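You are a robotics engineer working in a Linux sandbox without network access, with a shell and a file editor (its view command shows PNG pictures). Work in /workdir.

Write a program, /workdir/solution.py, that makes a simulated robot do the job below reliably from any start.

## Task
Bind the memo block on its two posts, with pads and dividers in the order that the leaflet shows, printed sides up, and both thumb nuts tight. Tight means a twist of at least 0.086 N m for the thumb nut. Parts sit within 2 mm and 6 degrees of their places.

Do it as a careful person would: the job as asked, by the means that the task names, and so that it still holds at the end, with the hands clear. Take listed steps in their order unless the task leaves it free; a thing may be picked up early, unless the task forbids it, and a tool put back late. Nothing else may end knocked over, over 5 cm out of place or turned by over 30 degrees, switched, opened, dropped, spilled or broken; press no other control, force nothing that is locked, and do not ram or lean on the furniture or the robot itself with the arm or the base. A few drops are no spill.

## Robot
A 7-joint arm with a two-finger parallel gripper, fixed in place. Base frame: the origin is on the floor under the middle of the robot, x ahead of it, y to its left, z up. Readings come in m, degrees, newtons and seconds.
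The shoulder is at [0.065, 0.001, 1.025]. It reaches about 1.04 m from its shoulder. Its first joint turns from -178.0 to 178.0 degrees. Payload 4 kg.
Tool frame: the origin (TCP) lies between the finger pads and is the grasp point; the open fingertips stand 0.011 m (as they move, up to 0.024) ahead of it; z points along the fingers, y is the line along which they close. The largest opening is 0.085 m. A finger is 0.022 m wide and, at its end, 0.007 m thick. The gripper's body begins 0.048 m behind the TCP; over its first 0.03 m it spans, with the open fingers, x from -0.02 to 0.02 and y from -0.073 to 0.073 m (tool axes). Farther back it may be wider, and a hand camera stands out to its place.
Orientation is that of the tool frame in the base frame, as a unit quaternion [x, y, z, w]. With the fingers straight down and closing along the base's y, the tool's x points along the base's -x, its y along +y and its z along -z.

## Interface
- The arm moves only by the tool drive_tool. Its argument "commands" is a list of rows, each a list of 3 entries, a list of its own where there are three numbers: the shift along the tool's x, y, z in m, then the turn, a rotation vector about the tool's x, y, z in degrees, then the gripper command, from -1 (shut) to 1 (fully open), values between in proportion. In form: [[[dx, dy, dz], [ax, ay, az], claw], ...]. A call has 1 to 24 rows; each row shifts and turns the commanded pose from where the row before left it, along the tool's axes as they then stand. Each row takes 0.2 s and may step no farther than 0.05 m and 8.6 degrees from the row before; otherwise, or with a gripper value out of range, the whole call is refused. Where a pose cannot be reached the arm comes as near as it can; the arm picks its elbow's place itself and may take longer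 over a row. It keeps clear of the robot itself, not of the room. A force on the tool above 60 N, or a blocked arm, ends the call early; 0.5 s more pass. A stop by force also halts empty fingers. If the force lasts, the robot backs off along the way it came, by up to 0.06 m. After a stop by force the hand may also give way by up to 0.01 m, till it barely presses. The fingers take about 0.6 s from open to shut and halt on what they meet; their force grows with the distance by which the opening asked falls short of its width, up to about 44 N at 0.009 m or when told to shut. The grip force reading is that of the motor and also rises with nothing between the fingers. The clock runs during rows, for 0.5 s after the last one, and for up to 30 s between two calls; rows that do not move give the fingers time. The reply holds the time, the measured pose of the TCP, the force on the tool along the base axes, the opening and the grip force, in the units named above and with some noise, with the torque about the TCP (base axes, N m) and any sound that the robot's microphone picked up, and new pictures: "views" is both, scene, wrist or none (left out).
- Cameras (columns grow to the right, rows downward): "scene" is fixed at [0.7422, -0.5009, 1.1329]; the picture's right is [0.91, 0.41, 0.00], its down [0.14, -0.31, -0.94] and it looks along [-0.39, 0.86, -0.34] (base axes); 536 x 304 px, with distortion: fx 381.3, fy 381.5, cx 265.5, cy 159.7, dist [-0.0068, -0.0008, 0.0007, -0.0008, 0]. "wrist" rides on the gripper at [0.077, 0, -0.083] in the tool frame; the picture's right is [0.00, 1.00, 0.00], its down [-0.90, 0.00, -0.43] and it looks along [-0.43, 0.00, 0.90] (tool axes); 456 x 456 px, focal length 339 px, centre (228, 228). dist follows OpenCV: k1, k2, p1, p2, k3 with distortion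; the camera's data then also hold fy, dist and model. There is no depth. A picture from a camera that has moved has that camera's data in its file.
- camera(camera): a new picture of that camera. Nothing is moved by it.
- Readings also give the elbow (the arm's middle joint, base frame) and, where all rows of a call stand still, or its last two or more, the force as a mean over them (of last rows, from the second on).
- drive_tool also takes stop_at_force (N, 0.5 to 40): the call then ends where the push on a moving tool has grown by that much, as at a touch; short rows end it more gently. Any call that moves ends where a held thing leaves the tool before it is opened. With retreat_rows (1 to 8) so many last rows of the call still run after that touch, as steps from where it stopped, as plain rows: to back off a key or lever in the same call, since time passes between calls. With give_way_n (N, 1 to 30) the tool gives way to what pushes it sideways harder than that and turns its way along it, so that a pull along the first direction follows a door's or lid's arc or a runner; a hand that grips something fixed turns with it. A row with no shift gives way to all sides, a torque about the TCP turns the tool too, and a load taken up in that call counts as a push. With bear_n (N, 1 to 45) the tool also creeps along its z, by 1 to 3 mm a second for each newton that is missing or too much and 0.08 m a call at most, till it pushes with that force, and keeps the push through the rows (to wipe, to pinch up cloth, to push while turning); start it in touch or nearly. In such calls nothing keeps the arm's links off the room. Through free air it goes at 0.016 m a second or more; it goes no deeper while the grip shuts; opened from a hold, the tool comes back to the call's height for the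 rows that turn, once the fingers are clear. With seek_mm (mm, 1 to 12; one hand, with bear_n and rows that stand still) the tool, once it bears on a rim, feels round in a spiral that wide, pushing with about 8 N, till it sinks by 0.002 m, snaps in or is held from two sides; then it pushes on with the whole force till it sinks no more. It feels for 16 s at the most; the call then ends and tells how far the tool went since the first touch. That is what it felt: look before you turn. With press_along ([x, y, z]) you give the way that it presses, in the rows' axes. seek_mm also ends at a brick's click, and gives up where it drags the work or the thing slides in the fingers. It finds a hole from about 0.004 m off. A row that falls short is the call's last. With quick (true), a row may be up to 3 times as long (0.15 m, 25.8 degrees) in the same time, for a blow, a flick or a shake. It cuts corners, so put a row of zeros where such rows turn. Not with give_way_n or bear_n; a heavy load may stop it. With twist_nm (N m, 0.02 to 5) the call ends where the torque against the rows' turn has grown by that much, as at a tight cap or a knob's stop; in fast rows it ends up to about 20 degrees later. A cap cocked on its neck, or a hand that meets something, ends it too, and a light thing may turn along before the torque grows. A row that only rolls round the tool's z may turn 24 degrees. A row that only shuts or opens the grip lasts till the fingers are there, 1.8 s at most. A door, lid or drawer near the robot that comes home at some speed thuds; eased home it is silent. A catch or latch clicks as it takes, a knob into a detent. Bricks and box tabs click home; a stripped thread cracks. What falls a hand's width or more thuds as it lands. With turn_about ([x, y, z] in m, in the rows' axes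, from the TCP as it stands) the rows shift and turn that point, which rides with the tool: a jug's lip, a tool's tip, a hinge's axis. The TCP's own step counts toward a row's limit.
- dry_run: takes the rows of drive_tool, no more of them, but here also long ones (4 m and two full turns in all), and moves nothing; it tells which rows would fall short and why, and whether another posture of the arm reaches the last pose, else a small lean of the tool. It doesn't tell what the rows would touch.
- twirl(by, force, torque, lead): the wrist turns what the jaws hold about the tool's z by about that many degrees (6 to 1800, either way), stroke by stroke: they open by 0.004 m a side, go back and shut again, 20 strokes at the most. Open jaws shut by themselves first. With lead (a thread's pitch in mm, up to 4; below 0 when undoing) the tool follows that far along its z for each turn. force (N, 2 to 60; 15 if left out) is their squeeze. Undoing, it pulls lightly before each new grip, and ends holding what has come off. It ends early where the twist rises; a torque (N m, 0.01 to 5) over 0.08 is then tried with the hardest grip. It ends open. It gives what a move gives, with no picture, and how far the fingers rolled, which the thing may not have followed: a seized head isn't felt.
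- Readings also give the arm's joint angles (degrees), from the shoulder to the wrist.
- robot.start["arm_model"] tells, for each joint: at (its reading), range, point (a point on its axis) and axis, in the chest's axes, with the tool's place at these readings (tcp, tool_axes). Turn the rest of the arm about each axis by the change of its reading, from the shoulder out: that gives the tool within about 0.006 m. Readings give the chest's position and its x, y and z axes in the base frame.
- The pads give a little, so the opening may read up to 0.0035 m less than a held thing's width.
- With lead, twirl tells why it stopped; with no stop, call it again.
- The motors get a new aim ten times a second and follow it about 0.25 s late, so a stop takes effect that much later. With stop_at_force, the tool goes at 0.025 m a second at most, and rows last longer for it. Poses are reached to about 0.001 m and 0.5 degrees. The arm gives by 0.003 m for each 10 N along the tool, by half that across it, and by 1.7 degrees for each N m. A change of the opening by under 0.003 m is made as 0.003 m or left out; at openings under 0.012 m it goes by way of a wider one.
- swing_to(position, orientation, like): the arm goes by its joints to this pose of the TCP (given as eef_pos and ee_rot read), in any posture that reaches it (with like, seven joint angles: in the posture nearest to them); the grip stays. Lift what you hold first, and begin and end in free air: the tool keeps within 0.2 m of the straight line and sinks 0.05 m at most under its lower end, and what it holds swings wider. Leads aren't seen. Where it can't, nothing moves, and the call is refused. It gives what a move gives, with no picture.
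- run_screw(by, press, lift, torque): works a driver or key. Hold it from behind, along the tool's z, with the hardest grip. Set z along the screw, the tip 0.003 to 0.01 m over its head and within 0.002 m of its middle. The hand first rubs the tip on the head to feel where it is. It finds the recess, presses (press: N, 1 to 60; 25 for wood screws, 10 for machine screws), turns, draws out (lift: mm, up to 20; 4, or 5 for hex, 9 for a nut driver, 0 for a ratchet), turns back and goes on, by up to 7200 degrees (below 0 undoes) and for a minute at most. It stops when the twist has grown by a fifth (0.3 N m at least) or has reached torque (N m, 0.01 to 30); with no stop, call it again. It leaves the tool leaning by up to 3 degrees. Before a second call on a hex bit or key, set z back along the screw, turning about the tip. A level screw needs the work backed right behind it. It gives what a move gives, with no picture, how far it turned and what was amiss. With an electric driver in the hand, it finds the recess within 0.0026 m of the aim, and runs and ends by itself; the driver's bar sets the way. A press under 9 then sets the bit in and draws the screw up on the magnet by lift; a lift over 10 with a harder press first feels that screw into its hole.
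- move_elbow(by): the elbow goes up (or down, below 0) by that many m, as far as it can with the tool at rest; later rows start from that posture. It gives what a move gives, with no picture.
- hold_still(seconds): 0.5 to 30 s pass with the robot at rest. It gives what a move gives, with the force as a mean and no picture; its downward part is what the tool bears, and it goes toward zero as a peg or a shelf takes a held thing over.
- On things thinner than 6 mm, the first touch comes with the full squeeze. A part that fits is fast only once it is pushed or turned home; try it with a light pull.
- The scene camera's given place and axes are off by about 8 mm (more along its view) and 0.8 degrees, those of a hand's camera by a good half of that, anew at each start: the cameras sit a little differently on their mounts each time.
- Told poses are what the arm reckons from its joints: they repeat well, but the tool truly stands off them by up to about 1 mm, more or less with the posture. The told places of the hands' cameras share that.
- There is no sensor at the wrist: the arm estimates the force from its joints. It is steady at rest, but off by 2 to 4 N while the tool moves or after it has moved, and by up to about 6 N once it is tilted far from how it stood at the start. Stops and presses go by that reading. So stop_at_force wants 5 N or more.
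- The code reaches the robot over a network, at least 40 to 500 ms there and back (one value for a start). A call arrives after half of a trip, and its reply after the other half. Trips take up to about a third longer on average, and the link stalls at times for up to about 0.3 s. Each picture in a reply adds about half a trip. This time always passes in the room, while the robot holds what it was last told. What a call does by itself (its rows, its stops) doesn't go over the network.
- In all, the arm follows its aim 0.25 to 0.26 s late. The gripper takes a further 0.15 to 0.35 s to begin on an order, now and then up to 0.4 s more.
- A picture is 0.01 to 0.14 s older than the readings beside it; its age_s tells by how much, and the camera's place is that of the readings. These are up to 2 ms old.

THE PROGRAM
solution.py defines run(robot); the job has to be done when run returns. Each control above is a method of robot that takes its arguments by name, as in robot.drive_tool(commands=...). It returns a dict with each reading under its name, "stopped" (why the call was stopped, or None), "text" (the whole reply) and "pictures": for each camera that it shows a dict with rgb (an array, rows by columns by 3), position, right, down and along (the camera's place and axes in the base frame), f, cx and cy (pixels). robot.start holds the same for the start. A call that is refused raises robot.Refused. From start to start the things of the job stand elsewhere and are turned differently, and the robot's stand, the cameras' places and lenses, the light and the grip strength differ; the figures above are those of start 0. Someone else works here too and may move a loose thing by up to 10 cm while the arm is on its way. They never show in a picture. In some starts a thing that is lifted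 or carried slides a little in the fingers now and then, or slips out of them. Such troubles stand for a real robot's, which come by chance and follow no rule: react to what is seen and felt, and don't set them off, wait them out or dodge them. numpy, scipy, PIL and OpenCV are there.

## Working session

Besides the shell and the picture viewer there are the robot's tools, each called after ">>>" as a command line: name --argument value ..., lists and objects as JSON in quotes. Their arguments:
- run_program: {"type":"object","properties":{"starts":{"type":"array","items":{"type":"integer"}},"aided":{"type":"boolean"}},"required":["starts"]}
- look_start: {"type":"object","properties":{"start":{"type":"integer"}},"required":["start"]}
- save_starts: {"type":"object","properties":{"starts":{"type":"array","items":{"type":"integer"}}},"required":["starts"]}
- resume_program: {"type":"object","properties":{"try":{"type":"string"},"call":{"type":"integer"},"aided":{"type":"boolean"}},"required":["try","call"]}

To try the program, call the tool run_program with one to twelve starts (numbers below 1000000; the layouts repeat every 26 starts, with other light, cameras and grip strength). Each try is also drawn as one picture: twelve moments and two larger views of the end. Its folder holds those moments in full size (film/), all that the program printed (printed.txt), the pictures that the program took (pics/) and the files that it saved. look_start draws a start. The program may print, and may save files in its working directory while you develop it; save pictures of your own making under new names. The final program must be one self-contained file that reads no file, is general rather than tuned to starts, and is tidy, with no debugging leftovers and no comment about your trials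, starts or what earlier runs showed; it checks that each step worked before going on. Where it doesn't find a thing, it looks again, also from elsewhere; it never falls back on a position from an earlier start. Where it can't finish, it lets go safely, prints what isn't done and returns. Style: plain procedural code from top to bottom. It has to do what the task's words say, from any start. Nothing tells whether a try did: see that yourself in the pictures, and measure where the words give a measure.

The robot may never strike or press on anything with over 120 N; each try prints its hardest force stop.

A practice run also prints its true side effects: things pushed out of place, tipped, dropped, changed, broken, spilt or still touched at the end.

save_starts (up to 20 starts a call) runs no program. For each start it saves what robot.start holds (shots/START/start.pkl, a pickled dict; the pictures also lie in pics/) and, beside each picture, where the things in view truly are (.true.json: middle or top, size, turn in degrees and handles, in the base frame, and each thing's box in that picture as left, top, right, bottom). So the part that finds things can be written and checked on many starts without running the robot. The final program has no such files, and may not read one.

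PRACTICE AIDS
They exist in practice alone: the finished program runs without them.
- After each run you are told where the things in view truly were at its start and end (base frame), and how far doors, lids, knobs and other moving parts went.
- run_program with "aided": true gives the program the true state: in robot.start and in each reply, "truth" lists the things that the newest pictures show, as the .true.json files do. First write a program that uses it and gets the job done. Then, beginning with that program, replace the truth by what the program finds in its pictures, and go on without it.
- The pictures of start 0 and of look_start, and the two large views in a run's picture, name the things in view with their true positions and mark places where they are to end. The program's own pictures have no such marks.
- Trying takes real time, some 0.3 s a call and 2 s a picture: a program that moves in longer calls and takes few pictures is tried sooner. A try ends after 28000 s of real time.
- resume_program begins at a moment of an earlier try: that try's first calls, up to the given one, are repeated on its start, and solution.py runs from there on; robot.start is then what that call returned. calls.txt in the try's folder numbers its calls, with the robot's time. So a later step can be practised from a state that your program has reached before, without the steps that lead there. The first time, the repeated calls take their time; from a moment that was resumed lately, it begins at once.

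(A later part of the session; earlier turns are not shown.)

>>> run_program --starts '[173,174,175,176,177,178,179,180,181,182,183,184]'

```text
start 173: the program ran to its end; ended at 1518 s after 682 calls; force stops 0; side effects: none; picture: runs/050_start173/film.png
truly, at the start (base frame, m): memo block base middle [0.417, 0.334, 0.773], turned 52.0 degrees; blue paper pad middle [0.219, 0.465, 0.755], turned 176.0 degrees; purple tab divider middle [0.58, 0.269, 0.754], turned -41.0 degrees; green paper pad middle [0.032, 0.584, 0.755], turned -71.0 degrees; teal tab divider middle [0.284, 0.61, 0.754], turned -48.0 degrees; yellow paper pad middle [0.461, 0.101, 0.751], turned -17.0 degrees; red tab divider middle [0.148, 0.487, 0.754], turned -48.0 degrees; orange paper pad middle [0.263, 0.656, 0.757], turned 29.0 degrees; white tab divider middle [0.693, 0.171, 0.754], turned -41.0 degrees; pink paper pad middle [0.247, 0.762, 0.749], turned -128.0 degrees; floral memo cover middle [0.595, 0.051, 0.754], turned 154.0 degrees; thumb nut middle [0.447, 0.489, 0.746], turned -164.0 degrees; thumb nut middle [0.33, 0.243, 0.746], turned -116.0 degrees; pad board middle [0.169, 0.607, 0.746], turned -48.0 degrees
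truly, at the end (base frame, m): memo block base middle [0.415, 0.335, 0.773], turned 51.0 degrees; blue paper pad middle [0.414, 0.336, 0.768], turned 51.0 degrees; purple tab divider middle [0.417, 0.334, 0.771], turned 52.0 degrees; green paper pad middle [0.414, 0.336, 0.774], turned 51.0 degrees; teal tab divider middle [0.417, 0.334, 0.777], turned 52.0 degrees; yellow paper pad middle [0.414, 0.336, 0.78], turned 51.0 degrees; red tab divider middle [0.417, 0.334, 0.783], turned 52.0 degrees; orange paper pad middle [0.414, 0.337, 0.786], turned 51.0 degrees; white tab divider middle [0.417, 0.334, 0.789], turned 51.0 degrees; pink paper pad middle [0.414, 0.336, 0.792], turned 52.0 degrees; floral memo cover middle [0.414, 0.337, 0.796], turned 51.0 degrees; brass binding strip middle [0.401, 0.347, 0.798], turned 51.0 degrees; thumb nut middle [0.378, 0.319, 0.806], turned -138.0 degrees; thumb nut middle [0.423, 0.375, 0.806], turned -148.0 degrees; memo block leaflet middle [0.567, 0.567, 0.873], turned -45.0 degrees
stack 11 nuts 2 views 113 cpu 80

start 174: the program ran to its end; ended at 1567 s after 854 calls; force stops 0; side effects: none; picture: runs/050_start174/film.png
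truly, at the start (base frame, m): memo block base middle [0.441, 0.471, 0.773], turned -62.0 degrees; blue paper pad middle [0.274, 0.561, 0.753], turned 121.0 degrees; purple tab divider middle [0.594, 0.37, 0.754], turned -49.0 degrees; green paper pad middle [0.017, 0.635, 0.752], turned 120.0 degrees; teal tab divider middle [0.293, 0.675, 0.754], turned -43.0 degrees; yellow paper pad middle [0.402, 0.266, 0.75], turned 179.0 degrees; red tab divider middle [0.167, 0.54, 0.757], turned -43.0 degrees; orange paper pad middle [0.146, 0.516, 0.754], turned -146.0 degrees; white tab divider middle [0.691, 0.255, 0.754], turned -49.0 degrees; pink paper pad middle [0.08, 0.726, 0.755], turned 156.0 degrees; floral memo cover middle [0.684, 0.235, 0.756], turned 53.0 degrees; brass binding strip middle [0.554, 0.139, 0.754], turned -49.0 degrees; thumb nut middle [0.539, 0.084, 0.749], turned 32.0 degrees; thumb nut middle [0.604, 0.038, 0.746], turned -105.0 degrees; pad board middle [0.178, 0.662, 0.746], turned -43.0 degrees
truly, at the end (base frame, m): memo block base middle [0.442, 0.471, 0.773], turned -63.0 degrees; blue paper pad middle [0.444, 0.471, 0.768], turned -63.0 degrees; purple tab divider middle [0.441, 0.47, 0.771], turned -63.0 degrees; green paper pad middle [0.445, 0.472, 0.774], turned -62.0 degrees; teal tab divider middle [0.44, 0.47, 0.777], turned -63.0 degrees; yellow paper pad middle [0.444, 0.472, 0.78], turned -63.0 degrees; red tab divider middle [0.441, 0.47, 0.783], turned -63.0 degrees; orange paper pad middle [0.444, 0.472, 0.786], turned -62.0 degrees; white tab divider middle [0.441, 0.47, 0.789], turned -62.0 degrees; pink paper pad middle [0.444, 0.472, 0.792], turned -63.0 degrees; floral memo cover middle [0.444, 0.472,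 0.796], turned -62.0 degrees; brass binding strip middle [0.459, 0.48, 0.798], turned 118.0 degrees; thumb nut middle [0.476, 0.448, 0.806], turned 90.0 degrees; thumb nut middle [0.443, 0.512, 0.806], turned -88.0 degrees
stack 11 nuts 2 views 142 cpu 272

start 175: the program ran to its end; ended at 1339 s after 723 calls; force stops 0; side effects: none; picture: runs/050_start175/film.png
truly, at the start (base frame, m): memo block base middle [0.411, 0.363, 0.773], turned -75.0 degrees; blue paper pad middle [0.286, 0.508, 0.754], turned -88.0 degrees; purple tab divider middle [0.568, 0.243, 0.754], turned -46.0 degrees; green paper pad middle [0.068, 0.449, 0.753], turned 111.0 degrees; teal tab divider middle [0.246, 0.573, 0.754], turned -49.0 degrees; yellow paper pad middle [0.477, 0.046, 0.753], turned 53.0 degrees; red tab divider middle [0.106, 0.452, 0.758], turned -49.0 degrees; orange paper pad middle [0.207, 0.667, 0.754], turned -105.0 degrees; white tab divider middle [0.672, 0.135, 0.754], turned -46.0 degrees; pink paper pad middle [0.22, 0.33, 0.742], turned 111.0 degrees; floral memo cover middle [0.68, 0.058, 0.754], turned -35.0 degrees; brass binding strip middle [0.542, 0.01, 0.754], turned -46.0 degrees; thumb nut middle [0.734, 0.264, 0.746], turned 128.0 degrees; thumb nut middle [0.382, 0.07, 0.746], turned 37.0 degrees; cover board middle [0.556, 0.128, 0.746], turned -46.0 degrees; memo block leaflet middle [0.572, 0.503, 0.873], turned -44.0 degrees
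truly, at the end (base frame, m): memo block base middle [0.412, 0.364, 0.773], turned -75.0 degrees; blue paper pad middle [0.414, 0.364, 0.768], turned -75.0 degrees; purple tab divider middle [0.41, 0.363, 0.771], turned -75.0 degrees; green paper pad middle [0.414, 0.364, 0.774], turned -75.0 degrees; teal tab divider middle [0.41, 0.363, 0.777], turned -75.0 degrees; red tab divider middle [0.411, 0.363, 0.783], turned -75.0 degrees; orange paper pad middle [0.414, 0.364, 0.786], turned -75.0 degrees; white tab divider middle [0.41, 0.364, 0.789], turned -75.0 degrees; pink paper pad middle [0.414, 0.365, 0.792], turned -75.0 degrees; floral memo cover middle [0.414, 0.365, 0.796], turned -75.0 degrees; brass binding strip middle [0.43, 0.369, 0.798], turned 105.0 degrees; thumb nut middle [0.421, 0.403, 0.806], turned 133.0 degrees; thumb nut middle [0.44, 0.334, 0.806], turned 32.0 degrees; memo block leaflet middle [0.572, 0.503, 0.873], turned -44.0 degrees
stack 11 nuts 2 views 116 cpu 83

start 176: the program ran to its end; ended at 1402 s after 729 calls; force stops 0; side effects: none; picture: runs/050_start176/film.png
truly, at the start (base frame, m): memo block base middle [0.542, 0.441, 0.773], turned 72.0 degrees; blue paper pad middle [0.424, 0.552, 0.756], turned 110.0 degrees; purple tab divider middle [0.734, 0.278, 0.754], turned -48.0 degrees; green paper pad middle [0.246, 0.514, 0.757], turned 170.0 degrees; teal tab divider middle [0.417, 0.613, 0.754], turned -44.0 degrees; yellow paper pad middle [0.657, 0.05, 0.753], turned -68.0 degrees; red tab divider middle [0.289, 0.481, 0.754], turned -44.0 degrees; orange paper pad middle [0.4, 0.699, 0.753], turned 47.0 degrees; white tab divider middle [0.834, 0.166, 0.754], turned -48.0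 degrees; pink paper pad middle [0.355, 0.414, 0.752], turned 154.0 degrees; floral memo cover middle [0.873, 0.127, 0.756], turned 33.0 degrees; brass binding strip middle [0.7, 0.046, 0.754], turned -48.0 degrees; thumb nut middle [0.573, 0.29, 0.746], turned -7.0 degrees; thumb nut middle [0.443, 0.252, 0.746], turned 164.0 degrees; cover board middle [0.718, 0.163, 0.746], turned -48.0 degrees; memo block leaflet middle [0.72, 0.561, 0.873], turned -46.0 degrees
truly, at the end (base frame, m): memo block base middle [0.541, 0.441, 0.773], turned 72.0 degrees; blue paper pad middle [0.539, 0.441, 0.768], turned 72.0 degrees; purple tab divider middle [0.543, 0.44, 0.771], turned 72.0 degrees; green paper pad middle [0.539, 0.441, 0.774], turned 72.0 degrees; teal tab divider middle [0.543, 0.441, 0.777], turned 72.0 degrees; yellow paper pad middle [0.54, 0.442, 0.78], turned 72.0 degrees; red tab divider middle [0.543, 0.441, 0.783], turned 72.0 degrees; orange paper pad middle [0.539, 0.441, 0.786], turned 71.0 degrees; white tab divider middle [0.542, 0.441, 0.789], turned 72.0 degrees; pink paper pad middle [0.539, 0.442, 0.792], turned 72.0 degrees; floral memo cover middle [0.54, 0.442, 0.796], turned 72.0 degrees; brass binding strip middle [0.524, 0.447, 0.798], turned 72.0 degrees; thumb nut middle [0.534, 0.481, 0.806], turned -29.0 degrees; thumb nut middle [0.512, 0.413, 0.806], turned 154.0 degrees
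stack 11 nuts 2 views 128 cpu 95

start 177: the program ran to its end; ended at 1494 s after 672 calls; force stops 0; side effects: none; picture: runs/050_start177/film.png
truly, at the start (base frame, m): memo block base middle [0.409, 0.401, 0.773], turned 117.0 degrees; blue paper pad middle [0.135, 0.448, 0.757], turned -119.0 degrees; purple tab divider middle [0.642, 0.247, 0.754], turned -41.0 degrees; green paper pad middle [0.238, 0.351, 0.751], turned 158.0 degrees; teal tab divider middle [0.304, 0.571, 0.754], turned -45.0 degrees; yellow paper pad middle [0.671, 0.056, 0.755], turned 4.0 degrees; red tab divider middle [0.175, 0.441, 0.754], turned -45.0 degrees; orange paper pad middle [0.313, 0.574, 0.757], turned 131.0 degrees; white tab divider middle [0.755, 0.148, 0.754], turned -41.0 degrees; pink paper pad middle [0.009, 0.616, 0.75], turned 171.0 degrees; floral memo cover middle [0.751, 0.247, 0.745], turned -29.0 degrees; brass binding strip middle [0.635, 0.013, 0.754], turned -41.0 degrees; thumb nut middle [0.498, 0.091, 0.752], turned -75.0 degrees; thumb nut middle [0.384, 0.225, 0.746], turned 159.0 degrees; cover board middle [0.64, 0.131, 0.746], turned -41.0 degrees
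truly, at the end (base frame, m): memo block base middle [0.408, 0.4, 0.773], turned 117.0 degrees; blue paper pad middle [0.406, 0.398, 0.768], turned 117.0 degrees; purple tab divider middle [0.41, 0.401, 0.771], turned 117.0 degrees; green paper pad middle [0.406, 0.399, 0.774], turned 117.0 degrees; teal tab divider middle [0.409, 0.4, 0.777], turned 117.0 degrees; yellow paper pad middle [0.407, 0.399, 0.78], turned 117.0 degrees; red tab divider middle [0.41, 0.401, 0.783], turned 117.0 degrees; orange paper pad middle [0.407, 0.399, 0.786], turned 117.0 degrees; white tab divider middle [0.41, 0.4, 0.789], turned 117.0 degrees; pink paper pad middle [0.406, 0.399, 0.792], turned 117.0 degrees; floral memo cover middle [0.407, 0.399, 0.796], turned 117.0 degrees; brass binding strip middle [0.391, 0.391, 0.798], turned 117.0 degrees; thumb nut middle [0.375, 0.423, 0.806], turned -61.0 degrees; thumb nut middle [0.407, 0.359, 0.806], turned 146.0 degrees; memo block leaflet middle [0.613, 0.528, 0.873], turned -47.0 degrees
stack 11 nuts 2 views 121 cpu 92

start 178: the program ran to its end; ended at 1367 s after 662 calls; force stops 0; side effects: none; picture: runs/050_start178/film.png
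truly, at the start (base frame, m): memo block base middle [0.4, 0.423, 0.773], turned 66.0 degrees; blue paper pad middle [0.22, 0.466, 0.756], turned -120.0 degrees; purple tab divider middle [0.64, 0.255, 0.754], turned -45.0 degrees; green paper pad middle [0.03, 0.558, 0.753], turned -176.0 degrees; teal tab divider middle [0.326, 0.569, 0.754], turned -45.0 degrees; yellow paper pad middle [0.699, 0.01, 0.751], turned -48.0 degrees; red tab divider middle [0.196, 0.439, 0.754], turned -45.0 degrees; orange paper pad middle [0.325, 0.664, 0.746], turned 125.0 degrees; white tab divider middle [0.746, 0.149, 0.754], turned -45.0 degrees; pink paper pad middle [0.131, 0.71, 0.75], turned -164.0 degrees; floral memo cover middle [0.825, 0.219, 0.744], turned -155.0 degrees; brass binding strip middle [0.619, 0.022, 0.754], turned -45.0 degrees; thumb nut middle [0.613, -0.076, 0.746], turned 138.0 degrees; thumb nut middle [0.385, 0.276, 0.746], turned -109.0 degrees; cover board middle [0.631, 0.14, 0.746], turned -45.0 degrees
truly, at the end (base frame, m): memo block base middle [0.4, 0.423, 0.773], turned 65.0 degrees; blue paper pad middle [0.398, 0.423, 0.768], turned 65.0 degrees; purple tab divider middle [0.401, 0.422, 0.771], turned 65.0 degrees; green paper pad middle [0.398, 0.424, 0.774], turned 65.0 degrees; teal tab divider middle [0.401, 0.423, 0.777], turned 65.0 degrees; yellow paper pad middle [0.398, 0.424, 0.78], turned 65.0 degrees; red tab divider middle [0.402, 0.422, 0.783], turned 65.0 degrees; orange paper pad middle [0.398, 0.423, 0.786], turned 65.0 degrees; white tab divider middle [0.402, 0.422, 0.789], turned 65.0 degrees; pink paper pad middle [0.398, 0.424, 0.792], turned 65.0 degrees; floral memo cover middle [0.398, 0.424, 0.796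], turned 65.0 degrees; brass binding strip middle [0.384, 0.431, 0.798], turned 65.0 degrees; thumb nut middle [0.398, 0.464, 0.806], turned 168.0 degrees; thumb nut middle [0.368, 0.398, 0.806], turned -109.0 degrees; memo block leaflet middle [0.627, 0.511, 0.873], turned -43.0 degrees
stack 11 nuts 2 views 109 cpu 71

start 179: the program ran to its end; ended at 1303 s after 655 calls; force stops 0; side effects: none; picture: runs/050_start179/film.png
truly, at the start (base frame, m): memo block base middle [0.458, 0.396, 0.773], turned 29.0 degrees; blue paper pad middle [0.177, 0.398, 0.752], turned -35.0 degrees; purple tab divider middle [0.656, 0.249, 0.754], turned -46.0 degrees; green paper pad middle [0.347, 0.548, 0.757], turned 154.0 degrees; teal tab divider middle [0.326, 0.57, 0.754], turned -45.0 degrees; yellow paper pad middle [0.767, 0.254, 0.75], turned -179.0 degrees; red tab divider middle [0.196, 0.439, 0.754], turned -45.0 degrees; orange paper pad middle [0.245, 0.695, 0.754], turned -22.0 degrees; white tab divider middle [0.76, 0.141, 0.754], turned -46.0 degrees; pink paper pad middle [0.115, 0.557, 0.752], turned 24.0 degrees; floral memo cover middle [0.549, 0.242, 0.751], turned -44.0 degrees; brass binding strip middle [0.63, 0.016, 0.754], turned -46.0 degrees; thumb nut middle [0.573, 0.358, 0.746], turned -94.0 degrees; thumb nut middle [0.321, 0.404, 0.746], turned 111.0 degrees
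truly, at the end (base frame, m): memo block base middle [0.458, 0.397, 0.773], turned 28.0 degrees; blue paper pad middle [0.457, 0.399, 0.768], turned 28.0 degrees; purple tab divider middle [0.459, 0.396, 0.771], turned 29.0 degrees; green paper pad middle [0.457, 0.399, 0.774], turned 28.0 degrees; teal tab divider middle [0.459, 0.396, 0.777], turned 29.0 degrees; yellow paper pad middle [0.457, 0.399, 0.78], turned 28.0 degrees; red tab divider middle [0.458, 0.395, 0.783], turned 28.0 degrees; orange paper pad middle [0.456, 0.399, 0.786], turned 29.0 degrees; white tab divider middle [0.459, 0.395, 0.789], turned 29.0 degrees; pink paper pad middle [0.456, 0.399, 0.792], turned 29.0 degrees; floral memo cover middle [0.456, 0.399, 0.796], turned 29.0 degrees; brass binding strip middle [0.45, 0.413, 0.798], turned 28.0 degrees; thumb nut middle [0.417, 0.397, 0.806], turned -65.0 degrees; thumb nut middle [0.48, 0.431, 0.806], turned 76.0 degrees
stack 11 nuts 2 views 109 cpu 80

start 180: the program ran to its end; ended at 1361 s after 779 calls; force stops 0; side effects: none; picture: runs/050_start180/film.png
truly, at the start (base frame, m): memo block base middle [0.409, 0.351, 0.773], turned 64.0 degrees; blue paper pad middle [0.211, 0.375, 0.757], turned 35.0 degrees; purple tab divider middle [0.604, 0.22, 0.754], turned -44.0 degrees; green paper pad middle [0.305, 0.488, 0.757], turned 111.0 degrees; teal tab divider middle [0.283, 0.524, 0.754], turned -45.0 degrees; yellow paper pad middle [0.661, 0.158, 0.757], turned 6.0 degrees; red tab divider middle [0.154, 0.393, 0.754], turned -45.0 degrees; orange paper pad middle [0.267, 0.663, 0.746], turned 15.0 degrees; white tab divider middle [0.711, 0.114, 0.754], turned -45.0 degrees; pink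 paper pad middle [0.077, 0.616, 0.753], turned 136.0 degrees; floral memo cover middle [0.772, 0.087, 0.755], turned -155.0 degrees; brass binding strip middle [0.583, -0.013, 0.754], turned -45.0 degrees; thumb nut middle [0.284, 0.217, 0.746], turned -58.0 degrees; thumb nut middle [0.532, -0.085, 0.746], turned 61.0 degrees; pad board middle [0.168, 0.514, 0.746], turned -45.0 degrees; memo block leaflet middle [0.556, 0.511, 0.873], turned -46.0 degrees
truly, at the end (base frame, m): memo block base middle [0.404, 0.354, 0.773], turned 61.0 degrees; blue paper pad middle [0.402, 0.355, 0.768], turned 61.0 degrees; purple tab divider middle [0.406, 0.353, 0.771], turned 61.0 degrees; green paper pad middle [0.401, 0.355, 0.774], turned 62.0 degrees; teal tab divider middle [0.405, 0.353, 0.777], turned 61.0 degrees; yellow paper pad middle [0.403, 0.356, 0.78], turned 61.0 degrees; red tab divider middle [0.405, 0.354, 0.783], turned 62.0 degrees; orange paper pad middle [0.402, 0.356, 0.786], turned 61.0 degrees; white tab divider middle [0.406, 0.354, 0.789], turned 62.0 degrees; pink paper pad middle [0.402, 0.355, 0.792], turned 62.0 degrees; floral memo cover middle [0.402, 0.356, 0.796], turned 62.0 degrees; brass binding strip middle [0.388, 0.364, 0.798], turned 62.0 degrees; thumb nut middle [0.37, 0.332, 0.806], turned 158.0 degrees; thumb nut middle [0.404, 0.395, 0.806], turned 84.0 degrees; memo block leaflet middle [0.556, 0.511, 0.873], turned -46.0 degrees
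stack 11 nuts 2 views 124 cpu 91

start 181: the program ran to its end; ended at 1320 s after 701 calls; force stops 0; side effects: none; picture: runs/050_start181/film.png
truly, at the start (base frame, m): memo block base middle [0.472, 0.457, 0.773], turned -19.0 degrees; blue paper pad middle [0.378, 0.306, 0.742], turned 139.0 degrees; purple tab divider middle [0.637, 0.304, 0.754], turned -46.0 degrees; green paper pad middle [0.339, 0.565, 0.757], turned 109.0 degrees; teal tab divider middle [0.35, 0.584, 0.754], turned -46.0 degrees; yellow paper pad middle [0.588, 0.288, 0.754], turned 72.0 degrees; red tab divider middle [0.218, 0.455, 0.754], turned -46.0 degrees; orange paper pad middle [0.26, 0.743, 0.751], turned 159.0 degrees; white tab divider middle [0.742, 0.197, 0.754], turned -46.0 degrees; pink paper pad middle [0.132, 0.681, 0.752], turned -32.0 degrees; floral memo cover middle [0.681, 0.269, 0.756], turned -72.0 degrees; brass binding strip middle [0.614, 0.071, 0.754], turned -46.0 degrees; thumb nut middle [0.528, 0.104, 0.752], turned -161.0 degrees; thumb nut middle [0.877, 0.259, 0.746], turned 40.0 degrees; pad board middle [0.234, 0.576, 0.746], turned -46.0 degrees
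truly, at the end (base frame, m): memo block base middle [0.473, 0.458, 0.773], turned -20.0 degrees; blue paper pad middle [0.473, 0.46, 0.768], turned -20.0 degrees; purple tab divider middle [0.472, 0.457, 0.771], turned -20.0 degrees; green paper pad middle [0.473, 0.461, 0.774], turned -20.0 degrees; teal tab divider middle [0.473, 0.457, 0.777], turned -20.0 degrees; yellow paper pad middle [0.473, 0.46, 0.78], turned -20.0 degrees; red tab divider middle [0.472, 0.456, 0.783], turned -20.0 degrees; orange paper pad middle [0.474, 0.461, 0.786], turned -20.0 degrees; white tab divider middle [0.472, 0.457, 0.789], turned -19.0 degrees; pink paper pad middle [0.473, 0.46, 0.792], turned -19.0 degrees; floral memo cover middle [0.473, 0.461, 0.796], turned -19.0 degrees; brass binding strip middle [0.48, 0.476, 0.798], turned -20.0 degrees; thumb nut middle [0.513, 0.464, 0.806], turned 160.0 degrees; thumb nut middle [0.445, 0.488, 0.806], turned 4.0 degrees
stack 11 nuts 2 views 120 cpu 88

start 182: the program ran to its end; ended at 1357 s after 647 calls; force stops 0; side effects: none; picture: runs/050_start182/film.png
truly, at the start (base frame, m): memo block base middle [0.394, 0.421, 0.773], turned 118.0 degrees; blue paper pad middle [0.115, 0.451, 0.757], turned 115.0 degrees; purple tab divider middle [0.563, 0.231, 0.754], turned -45.0 degrees; green paper pad middle [0.01, 0.553, 0.755], turned -48.0 degrees; teal tab divider middle [0.244, 0.561, 0.754], turned -48.0 degrees; yellow paper pad middle [0.479, 0.006, 0.752], turned -155.0 degrees; red tab divider middle [0.107, 0.438, 0.754], turned -48.0 degrees; orange paper pad middle [0.144, 0.734, 0.753], turned 26.0 degrees; white tab divider middle [0.668, 0.125, 0.754], turned -45.0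 degrees; pink paper pad middle [0.191, 0.595, 0.757], turned 62.0 degrees; floral memo cover middle [0.674, 0.266, 0.744], turned 15.0 degrees; brass binding strip middle [0.541, -0.002, 0.754], turned -46.0 degrees; thumb nut middle [0.359, 0.232, 0.746], turned -73.0 degrees; thumb nut middle [0.235, 0.365, 0.746], turned 90.0 degrees; pad board middle [0.128, 0.558, 0.746], turned -48.0 degrees
truly, at the end (base frame, m): memo block base middle [0.392, 0.421, 0.773], turned 117.0 degrees; blue paper pad middle [0.39, 0.42, 0.768], turned 118.0 degrees; purple tab divider middle [0.394, 0.422, 0.771], turned 118.0 degrees; green paper pad middle [0.39, 0.42, 0.774], turned 118.0 degrees; teal tab divider middle [0.394, 0.423, 0.777], turned 117.0 degrees; yellow paper pad middle [0.39, 0.421, 0.78], turned 117.0 degrees; red tab divider middle [0.393, 0.422, 0.783], turned 118.0 degrees; orange paper pad middle [0.39, 0.42, 0.786], turned 118.0 degrees; white tab divider middle [0.394, 0.422, 0.789], turned 118.0 degrees; pink paper pad middle [0.391, 0.42, 0.792], turned 117.0 degrees; floral memo cover middle [0.39, 0.42, 0.796], turned 117.0 degrees; brass binding strip middle [0.375, 0.413, 0.798], turned 118.0 degrees; thumb nut middle [0.358, 0.445, 0.806], turned -97.0 degrees; thumb nut middle [0.392, 0.381, 0.806], turned 44.0 degrees; memo block leaflet middle [0.532, 0.532, 0.873], turned -45.0 degrees
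stack 11 nuts 2 views 104 cpu 72

start 183: the program ran to its end; ended at 1460 s after 791 calls; force stops 0; side effects: none; picture: runs/050_start183/film.png
truly, at the start (base frame, m): memo block base middle [0.453, 0.47, 0.773], turned 84.0 degrees; blue paper pad middle [0.334, 0.578, 0.755], turned -45.0 degrees; purple tab divider middle [0.695, 0.31, 0.754], turned -42.0 degrees; green paper pad middle [0.087, 0.645, 0.75], turned -57.0 degrees; teal tab divider middle [0.397, 0.64, 0.754], turned -45.0 degrees; yellow paper pad middle [0.566, 0.366, 0.742], turned -75.0 degrees; red tab divider middle [0.267, 0.51, 0.754], turned -45.0 degrees; orange paper pad middle [0.33, 0.779, 0.75], turned -11.0 degrees; white tab divider middle [0.807, 0.21, 0.754], turned -42.0 degrees; pink paper pad middle [0.221, 0.554, 0.757], turned 99.0 degrees; floral memo cover middle [0.792, 0.055, 0.749], turned 142.0 degrees; brass binding strip middle [0.688, 0.076, 0.754], turned -42.0 degrees; thumb nut middle [0.592, 0.094, 0.748], turned 3.0 degrees; thumb nut middle [0.466, 0.301, 0.746], turned 152.0 degrees; pad board middle [0.281, 0.631, 0.746], turned -45.0 degrees
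truly, at the end (base frame, m): memo block base middle [0.451, 0.471, 0.773], turned 84.0 degrees; blue paper pad middle [0.448, 0.471, 0.768], turned 84.0 degrees; purple tab divider middle [0.453, 0.471, 0.771], turned 85.0 degrees; green paper pad middle [0.448, 0.47, 0.774], turned 84.0 degrees; teal tab divider middle [0.452, 0.471, 0.777], turned 84.0 degrees; yellow paper pad middle [0.449, 0.47, 0.78], turned 84.0 degrees; red tab divider middle [0.453, 0.471, 0.783], turned 85.0 degrees; orange paper pad middle [0.448, 0.47, 0.786], turned 85.0 degrees; white tab divider middle [0.453, 0.471, 0.789], turned 84.0 degrees; pink paper pad middle [0.449, 0.471, 0.792], turned 84.0 degrees; floral memo cover middle [0.449, 0.472, 0.796], turned 84.0 degrees; brass binding strip middle [0.432, 0.473, 0.798], turned 85.0 degrees; thumb nut middle [0.435, 0.509, 0.806], turned -7.0 degrees; thumb nut middle [0.428, 0.437, 0.806], turned 132.0 degrees
stack 11 nuts 2 views 131 cpu 94

start 184: the program ran to its end; ended at 1437 s after 739 calls; force stops 0; side effects: none; picture: runs/050_start184/film.png
truly, at the start (base frame, m): memo block base middle [0.403, 0.354, 0.773], turned 68.0 degrees; blue paper pad middle [0.289, 0.397, 0.745], turned -129.0 degrees; purple tab divider middle [0.64, 0.255, 0.754], turned -45.0 degrees; green paper pad middle [0.151, 0.465, 0.757], turned -91.0 degrees; teal tab divider middle [0.326, 0.569, 0.754], turned -45.0 degrees; yellow paper pad middle [0.706, -0.013, 0.751], turned 169.0 degrees; red tab divider middle [0.196, 0.439, 0.754], turned -45.0 degrees; orange paper pad middle [0.27, 0.685, 0.751], turned -141.0 degrees; white tab divider middle [0.746, 0.149, 0.754], turned -45.0 degrees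; pink paper pad middle [0.051, 0.612, 0.752], turned 98.0 degrees; floral memo cover middle [0.815, 0.131, 0.754], turned -153.0 degrees; brass binding strip middle [0.618, 0.022, 0.754], turned -45.0 degrees; thumb nut middle [0.403, 0.154, 0.746], turned 1.0 degrees; thumb nut middle [0.441, 0.232, 0.746], turned 124.0 degrees; pad board middle [0.211, 0.56, 0.746], turned -45.0 degrees
truly, at the end (base frame, m): memo block base middle [0.402, 0.355, 0.773], turned 67.0 degrees; blue paper pad middle [0.4, 0.356, 0.768], turned 68.0 degrees; purple tab divider middle [0.404, 0.354, 0.771], turned 68.0 degrees; green paper pad middle [0.4, 0.356, 0.774], turned 67.0 degrees; teal tab divider middle [0.403, 0.355, 0.777], turned 67.0 degrees; yellow paper pad middle [0.4, 0.356, 0.78], turned 67.0 degrees; red tab divider middle [0.404, 0.355, 0.783], turned 67.0 degrees; orange paper pad middle [0.401, 0.356, 0.786], turned 67.0 degrees; white tab divider middle [0.403, 0.354, 0.789], turned 67.0 degrees; pink paper pad middle [0.4, 0.356, 0.792], turned 67.0 degrees; floral memo cover middle [0.399, 0.356, 0.796], turned 67.0 degrees; brass binding strip middle [0.385, 0.363, 0.798], turned 67.0 degrees; thumb nut middle [0.398, 0.396, 0.806], turned -24.0 degrees; thumb nut middle [0.37, 0.329, 0.806], turned 108.0 degrees; memo block leaflet middle [0.563, 0.569, 0.873], turned -46.0 degrees
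stack 11 nuts 2 views 128 cpu 87
```

```bash
cd /workdir; N=14 ./show.sh 173 174 175 176 177 178 179 180 181 182 183 184 | cut -c1-130; ls runs/050_start175 runs/050_start175/film
```

```text
== runs/050_start173
  220 v24  best_grasp green -> plan(spin180 lean14 shift0 depth5.5 cost4.7 roll12 INDIRECT) (32.0 583.5 756.4 y-70.6 t16.3)
  226 v25  best_grasp green -> plan(spin180 lean14 shift0 depth5.5 cost4.7 roll12 INDIRECT) (32.3 583.7 756.6 y-70.6 t15.3)
  250 v27  feel  -> 4.39m touch z774.3
  440 v47  best_grasp yellow -> plan(skew spin0 lean14 shift0 depth4.4 cost7.2 roll-62 INDIRECT) (461.0 100.0 752.6 y-17.5 t9.6)
  447 v48  best_grasp yellow -> plan(skew spin0 lean14 shift17 depth5.5 cost7.1 roll-53 INDIRECT) (461.0 100.8 753.8 y-17.7 t9.1)
  464 v49  refit_held  -> 7.88m (-18.9 1.3 10.5 y-3.0 t18.6) gap53.2 F19
  472 v50  feel  -> 4.43m touch z775.5
  760 v79  best_grasp pink -> plan(spin180 lean22 shift4 depth5.5 cost5.3 roll-29 INDIRECT) (246.9 762.1 750.7 y-128.2 t8.4)
  766 v80  best_grasp pink -> plan(spin180 lean22 shift0 depth5.5 cost5.2 roll-29 INDIRECT) (246.8 762.1 750.7 y-128.3 t7.5)
  792 v82  feel  -> 3.40m touch z775.0
  867 v90  best_grasp cover -> plan(spin0 lean14 shift40 depth3.9 cost3.6 roll146 direct) (594.9 50.7 754.4 y154.1 t9.5)
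  873 v91  best_grasp cover -> plan(spin0 lean14 shift44 depth4.8 cost3.7 roll145 direct) (595.0 50.9 754.2 y154.1 t10.0)
  960 v99  refit_held  -> 2.42m (-5.9 -0.0 21.5 y180.0 t14.4) gap13.9 F19
 1061 v108 ease_down (379.3 317.2 842.3 y44.8 t0.0) -> 9.57m of 12.0 miss [ 0.06 -0.14] F[-0.3, 0.6, 3.9] 
..17
== runs/050_start174
  140 v19  SHORT stopped in row 18: the held thing left the tool; the commanded pose is now the measured one want (389.2 509.1 835
  140 v19  hover_over_posts -> None
  142 v19  thread_on -> False
  142 v19  unearth purple
  146 v20  look_for -> True
  146 v20  unearth -> True
  156 v22  best_grasp purple -> plan(skew spin180 lean14 shift0 depth0.9 cost8.9 roll57 INDIRECT) (425.0 469.2 771.4 y-64.8 t0.2)
  171 v22  unearth purple
  174 v23  look_for -> True
  174 v23  unearth -> True
  177 v24  best_grasp purple -> plan(skew spin0 lean14 shift0 depth0.7 cost9.3 roll-113 INDIRECT) (421.3 469.2 771.1 y-65.8 t0.2)
  177 v24  slide_free purple
  177 v24  plan_slide purple -> None
  177 v24  slide_free -> False 
..66
== runs/050_start175
  184 v28  best_grasp green -> plan(skew spin180 lean14 shift0 depth3.7 cost9.0 roll-147 INDIRECT) (67.2 448.8 755.3 y111.5 t15.7)
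  192 v29  best_grasp green -> plan(skew spin180 lean14 shift0 depth3.9 cost8.6 roll-146 INDIRECT) (67.6 449.2 755.6 y111.5 t14.2)
  208 v29  SHORT stopped in row 3: the held thing left the tool; the commanded pose is now the measured one want (64.7 446.8 771.8
  211 v29  unearth green
  216 v30  look_for -> True
  216 v30  unearth -> True
  221 v31  best_grasp green -> plan(skew spin0 lean14 shift44 depth2.9 cost8.1 roll38 INDIRECT) (50.4 440.9 750.5 y130.7 t15.8)
  221 v31  slide_free green
  221 v31  plan_slide green ->  (102.6 380.2 770.5 y-139.3 t0.0)[-39.11  45.5    0.  ]True
  238 v31  slide_free -> True
  242 v32  best_grasp green -> None (17.7 460.4 744.7 y130.6 t0.0)
  242 v32  slide_free green
  242 v32  plan_slide green ->  (26.6 457.3 770.6 y50.3 t14.0)[ 26.01 -30.39   0.  ]False
  249 v32  feel  -> 4.40m touch z771.1 
..37
== runs/050_start176
  215 v26  SHORT stopped in row 6: the held thing left the tool; the commanded pose is now the measured one want (442.5 431.4 837.
  215 v26  hover_over_posts -> None
  218 v26  thread_on -> False
  218 v26  unearth green
  221 v27  look_for -> True
  221 v27  unearth -> True
  303 v38  SHORT stopped in row 13: the held thing left the tool; the commanded pose is now the measured one want (352.4 554.4 802
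  335 v43  feel  -> 5.13m touch z775.7
  364 v46  hover_over_posts -> None
  380 v47  thread_on -> False
  408 v51  refit_held  -> 4.81m (9.2 0.1 26.2 y0.0 t18.4) gap51.3 F33
  580 v72  SHORT clock: 580.3|eef_pos: [0.5438, 0.4502, 0.8147]|ee_rot: [0.805, 0.581, 0.098, -0.074]|contact_force: [-3.8, -1.7, 
  584 v72  SHORT clock: 584.5|eef_pos: [0.5427, 0.4502, 0.843]|ee_rot: [0.805, 0.581, 0.099, -0.073]|contact_force: [0.1, 0.2, -0.
  675 v85  refit_held  -> 4.18m (37.2 -0.2 29.9 y-0.2 t16.7) gap51.9 F38 
..23
== runs/050_start177
   64 v9   feel  -> 8.50m touch z792.5
  280 v30  unearth teal
  350 v43  look_for -> False
  403 v48  unearth -> True
  434 v52  refit_held  -> 3.77m (-17.4 -0.0 15.3 y-179.8 t10.5) gap52.1 F18
  648 v73  SHORT stopped in row 7: the held thing left the tool; the commanded pose is now the measured one want (407.9 400.0 835.
  648 v73  hover_over_posts -> None
  651 v73  thread_on -> False
  651 v73  unearth orange
  654 v74  look_for -> True
  654 v74  unearth -> True
  658 v75  best_grasp orange -> plan(spin0 lean38 shift-48 depth4.0 cost3.8 roll85 direct) (416.4 389.2 800.4 y116.8 t30.9)
  662 v76  best_grasp orange -> plan(spin0 lean38 shift-48 depth4.4 cost3.8 roll85 direct) (416.3 389.0 800.9 y116.8 t30.9)
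  681 v79  refit_held  -> 4.91m (31.7 0.0 52.7 y0.2 t40.6) gap52.1 F17 
..21
== runs/050_start178
   76 v10  best_grasp blue -> plan(spin180 lean14 shift-12 depth5.5 cost5.1 roll-11 INDIRECT) (220.8 466.8 757.9 y-120.1 t6.6)
   81 v11  best_grasp blue -> plan(spin180 lean14 shift-12 depth5.5 cost5.1 roll-11 INDIRECT) (220.7 466.7 758.0 y-120.1 t6.4)
  104 v13  feel  -> 4.68m touch z775.6
  440 v51  refit_held  -> 2.27m (-13.6 -0.0 15.5 y-0.2 t14.5) gap52.2 F20
  609 v71  best_grasp pink -> plan(spin180 lean30 shift0 depth5.5 cost5.8 roll-81 INDIRECT) (131.6 710.4 751.8 y-163.9 t9.7)
  614 v72  best_grasp pink -> plan(spin180 lean22 shift0 depth5.5 cost5.4 roll-78 INDIRECT) (131.4 710.5 751.2 y-163.9 t8.0)
  637 v74  feel  -> 2.87m touch z774.4
  692 v82  best_grasp cover -> plan(spin180 lean22 shift0 depth4.9 cost5.1 roll10 INDIRECT) (825.4 217.8 745.4 y-155.2 t3.0)
  698 v83  best_grasp cover -> plan(spin180 lean22 shift0 depth5.5 cost5.1 roll10 INDIRECT) (825.3 218.0 745.5 y-155.3 t2.8)
  724 v85  feel  -> 2.11m  z773.4
  806 v95  refit_held  -> 2.74m (-6.1 0.0 21.3 y-0.2 t14.9) gap14.0 F16
  896 v104 ease_down (368.9 399.8 840.5 y52.3 t0.0) -> 9.24m of 12.0 miss [-0.07 -0.09] F[-0.7, -2.6, 3.9]
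 1095 v104 tighten -> True
 1153 v109 ease_down (398.1 464.2 840.9 y53.9 t0.0) -> 9.25m of 12.0 miss [ 0.6  -0.04] F[-2.5, -3.3, 3.7] 
..15
== runs/050_start179
   79 v10  SHORT clock: 79.1|eef_pos: [0.1657, 0.3808, 0.8033]|ee_rot: [0.942, -0.264, 0.166, -0.127]|contact_force: [-0.5, 0.6, 1
   86 v10  SHORT clock: 85.8|eef_pos: [0.1717, 0.3813, 0.8109]|ee_rot: [0.925, -0.314, 0.172, -0.124]|contact_force: [0.3, 0.7, 1.
   96 v11  SHORT clock: 95.5|eef_pos: [0.1737, 0.3757, 0.803]|ee_rot: [0.936, -0.285, 0.166, -0.125]|contact_force: [0.5, 1.4, 1.0
  102 v11  SHORT clock: 102.1|eef_pos: [0.1833, 0.3739, 0.8149]|ee_rot: [0.926, -0.315, 0.169, -0.125]|contact_force: [1.4, 0.8, 0
  113 v12  SHORT clock: 113.2|eef_pos: [0.1551, 0.3892, 0.8036]|ee_rot: [0.937, -0.284, 0.162, -0.126]|contact_force: [-1.4, 1.2, 
  120 v12  SHORT clock: 119.9|eef_pos: [0.167, 0.3867, 0.8186]|ee_rot: [0.926, -0.315, 0.165, -0.126]|contact_force: [-0.1, 1.7, 1
  124 v13  best_grasp blue -> plan(spin0 lean22 shift24 depth2.9 cost3.9 roll-133 direct) (175.7 397.5 752.8 y-35.0 t20.4)
  124 v13  slide_free blue
  124 v13  plan_slide blue ->  (110.2 443.4 772.8 y55.0 t0.0)[ 32.77 -22.94   0.  ]True
  136 v13  slide_free -> True
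  162 v17  refit_held  -> 2.88m (-28.7 0.1 14.2 y-0.2 t11.5) gap52.1 F20
  221 v25  feel  -> 2.44m  z773.3
  490 v59  SHORT clock: 490.1|eef_pos: [0.4651, 0.4025, 0.8145]|ee_rot: [0.962, 0.244, 0.12, -0.033]|contact_force: [-3.4, -2.5, 1
  494 v59  SHORT clock: 494.5|eef_pos: [0.4641, 0.402, 0.8425]|ee_rot: [0.962, 0.244, 0.12, -0.034]|contact_force: [0.0, 1.7, 0.5]
..22
== runs/050_start180
  157 v21  feel  -> 5.85m touch z779.7
  460 v63  unearth white
  464 v64  look_for -> True
  464 v64  unearth -> True
  498 v69  refit_held  -> 3.88m (1.7 0.1 20.0 y-179.9 t16.0) gap52.0 F20
  500 v69  feel  -> 3.33m touch z776.0
  528 v72  SHORT stopped in row 21: the held thing left the tool; the commanded pose is now the measured one want (422.7 281.1 837
  528 v72  hover_over_posts -> None
  531 v72  thread_on -> False
  531 v72  unearth white
  533 v73  look_for -> True
  533 v73  unearth -> True
  554 v76  refit_held  -> 2.40m (-21.3 0.1 16.1 y-0.2 t12.5) gap52.0 F20
  697 v97  refit_held  -> 2.56m (-6.8 -0.0 21.8 y-179.8 t14.2) gap13.9 F22 
..37
== runs/050_start181
  164 v23  feel  -> 5.63m touch z775.5
  200 v28  feel  -> 5.54m touch z775.9
  446 v58  unearth red
  448 v59  look_for -> True
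  448 v59  unearth -> True
  500 v67  best_grasp orange -> plan(skew spin0 lean38 shift0 depth5.5 cost8.5 roll78 INDIRECT) (261.2 743.2 752.7 y158.4 t11.6)
  508 v68  best_grasp orange -> plan(skew spin0 lean30 shift0 depth5.5 cost8.7 roll67 INDIRECT) (261.0 743.5 753.0 y158.4 t12.1)
  524 v69  refit_held  -> None (-3.0 -0.2 13.8 y-31.7 t34.5) gap52.9 F21
  533 v70  refit_held  -> None (-3.0 -0.2 13.8 y-31.7 t34.5) gap52.9 F21
  807 v107 best_grasp nut -> plan(spin15 lean35 shift0 depth9.5 cost5.8 roll-8 INDIRECT) (876.8 258.6 752.6 y-3.3 t0.0)
  812 v108 best_grasp nut -> plan(spin15 lean25 shift0 depth9.5 cost5.3 roll-2 INDIRECT) (876.8 258.7 752.6 y0.9 t0.0)
  874 v115 ease_down (444.2 486.8 839.6 y51.7 t0.0) -> 9.11m of 12.0 miss [ 0.19 -0.18] F[-4.7, -1.1, 3.9]
 1074 v115 tighten -> True
 1116 v120 ease_down (511.9 462.5 838.9 y45.7 t0.0) -> 8.81m of 12.0 miss [-0.13 -0.06] F[-2.8, -2.3, 4.6] 
..15
== runs/050_start182
  297 v35  feel  -> 7.27m touch z776.9
  328 v38  refit_held  -> 2.16m (-17.7 -0.0 14.8 y180.0 t14.1) gap51.9 F32
  372 v43  best_grasp yellow -> plan(skew spin0 lean14 shift0 depth5.5 cost7.1 roll-143 INDIRECT) (478.9 5.8 753.9 y-155.2 t12.7)
  380 v44  best_grasp yellow -> plan(skew spin0 lean14 shift0 depth5.5 cost7.1 roll-143 INDIRECT) (479.1 5.9 753.9 y-155.2 t12.3)
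  395 v44  SHORT stopped in row 3: the held thing left the tool; the commanded pose is now the measured one want (475.4 2.0 801.5 
  398 v44  unearth yellow
  403 v45  look_for -> True
  403 v45  unearth -> True
  880 v99  ease_down (394.8 381.0 839.6 y48.7 t0.0) -> 8.73m of 12.0 miss [-0.19 -0.04] F[-0.5, -1.3, 7.7]
 1084 v99  tighten -> True
 1150 v104 ease_down (360.7 444.4 840.2 y55.9 t0.0) -> 8.54m of 12.0 miss [0.17 0.11] F[-3.0, -2.5, 6.7]
 1351 v104 tighten -> True 
..12
== runs/050_start183
  103 v13  refit_held  -> 2.72m (-5.8 0.0 18.5 y0.0 t14.0) gap52.0 F33
  104 v13  SHORT stopped in row 5: the held thing left the tool; the commanded pose is now the measured one want (451.0 471.2 835.
  104 v13  hover_over_posts -> None
  107 v13  thread_on -> False
  107 v13  unearth blue
  110 v14  look_for -> True
  110 v14  unearth -> True
  114 v15  turn_face -> None
  114 v15  best_grasp blue -> None (383.2 456.7 746.7 y-94.6 t3.3)
  114 v15  slide_free blue
  114 v15  plan_slide blue ->  (387.3 448.6 772.4 y9.7 t14.0)[ -3.24 -39.87   0.  ]False
  122 v15  feel  -> 5.80m touch z774.1
  127 v15  SHORT clock: 126.7|eef_pos: [0.3839, 0.4095, 0.8053]|ee_rot: [0.989, 0.085, 0.12, -0.011]|contact_force: [0.9, 1.5, -1.
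  127 v15  slide_free -> True 
..51
== runs/050_start184
   69 v10  best_grasp blue -> plan(spin180 lean14 shift-8 depth4.3 cost5.0 roll-7 INDIRECT) (288.9 395.9 746.9 y-129.5 t5.9)
   74 v11  best_grasp blue -> plan(spin180 lean14 shift-8 depth4.7 cost5.0 roll-7 INDIRECT) (288.8 396.0 747.4 y-129.5 t5.6)
  100 v13  feel  -> 5.68m touch z775.6
  183 v23  SHORT stopped in row 4: the held thing left the tool; the commanded pose is now the measured one want (421.9 282.8 836.
  183 v23  hover_over_posts -> None
  186 v23  thread_on -> False
  186 v23  unearth purple
  188 v24  look_for -> True
  188 v24  unearth -> True
  217 v28  refit_held  -> 3.58m (-5.8 0.1 20.0 y0.1 t15.2) gap51.9 F20
  248 v32  best_grasp green -> plan(spin180 lean14 shift-44 depth4.5 cost6.2 roll10 INDIRECT) (151.0 463.9 757.3 y-91.5 t0.0)
  252 v33  best_grasp green -> plan(spin180 lean14 shift0 depth3.3 cost5.4 roll11 INDIRECT) (150.9 463.7 758.9 y-91.5 t1.0)
  272 v35  feel  -> 5.98m touch z776.3
  390 v50  best_grasp yellow -> plan(spin180 lean14 shift0 depth5.5 cost4.7 roll-11 INDIRECT) (706.0 -13.8 753.0 y168.7 t8.6) 
..32
runs/050_start175:
calls.txt
film
film.png
log.txt
pics
printed.txt
snaps.pkl
solution.py

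runs/050_start175/film:
00_0s.png
01_42s.png
02_95s.png
03_134s.png
04_192s.png
05_268s.png
06_415s.png
07_576s.png
08_750s.png
09_876s.png
10_1095s.png
11_1339s.png
```

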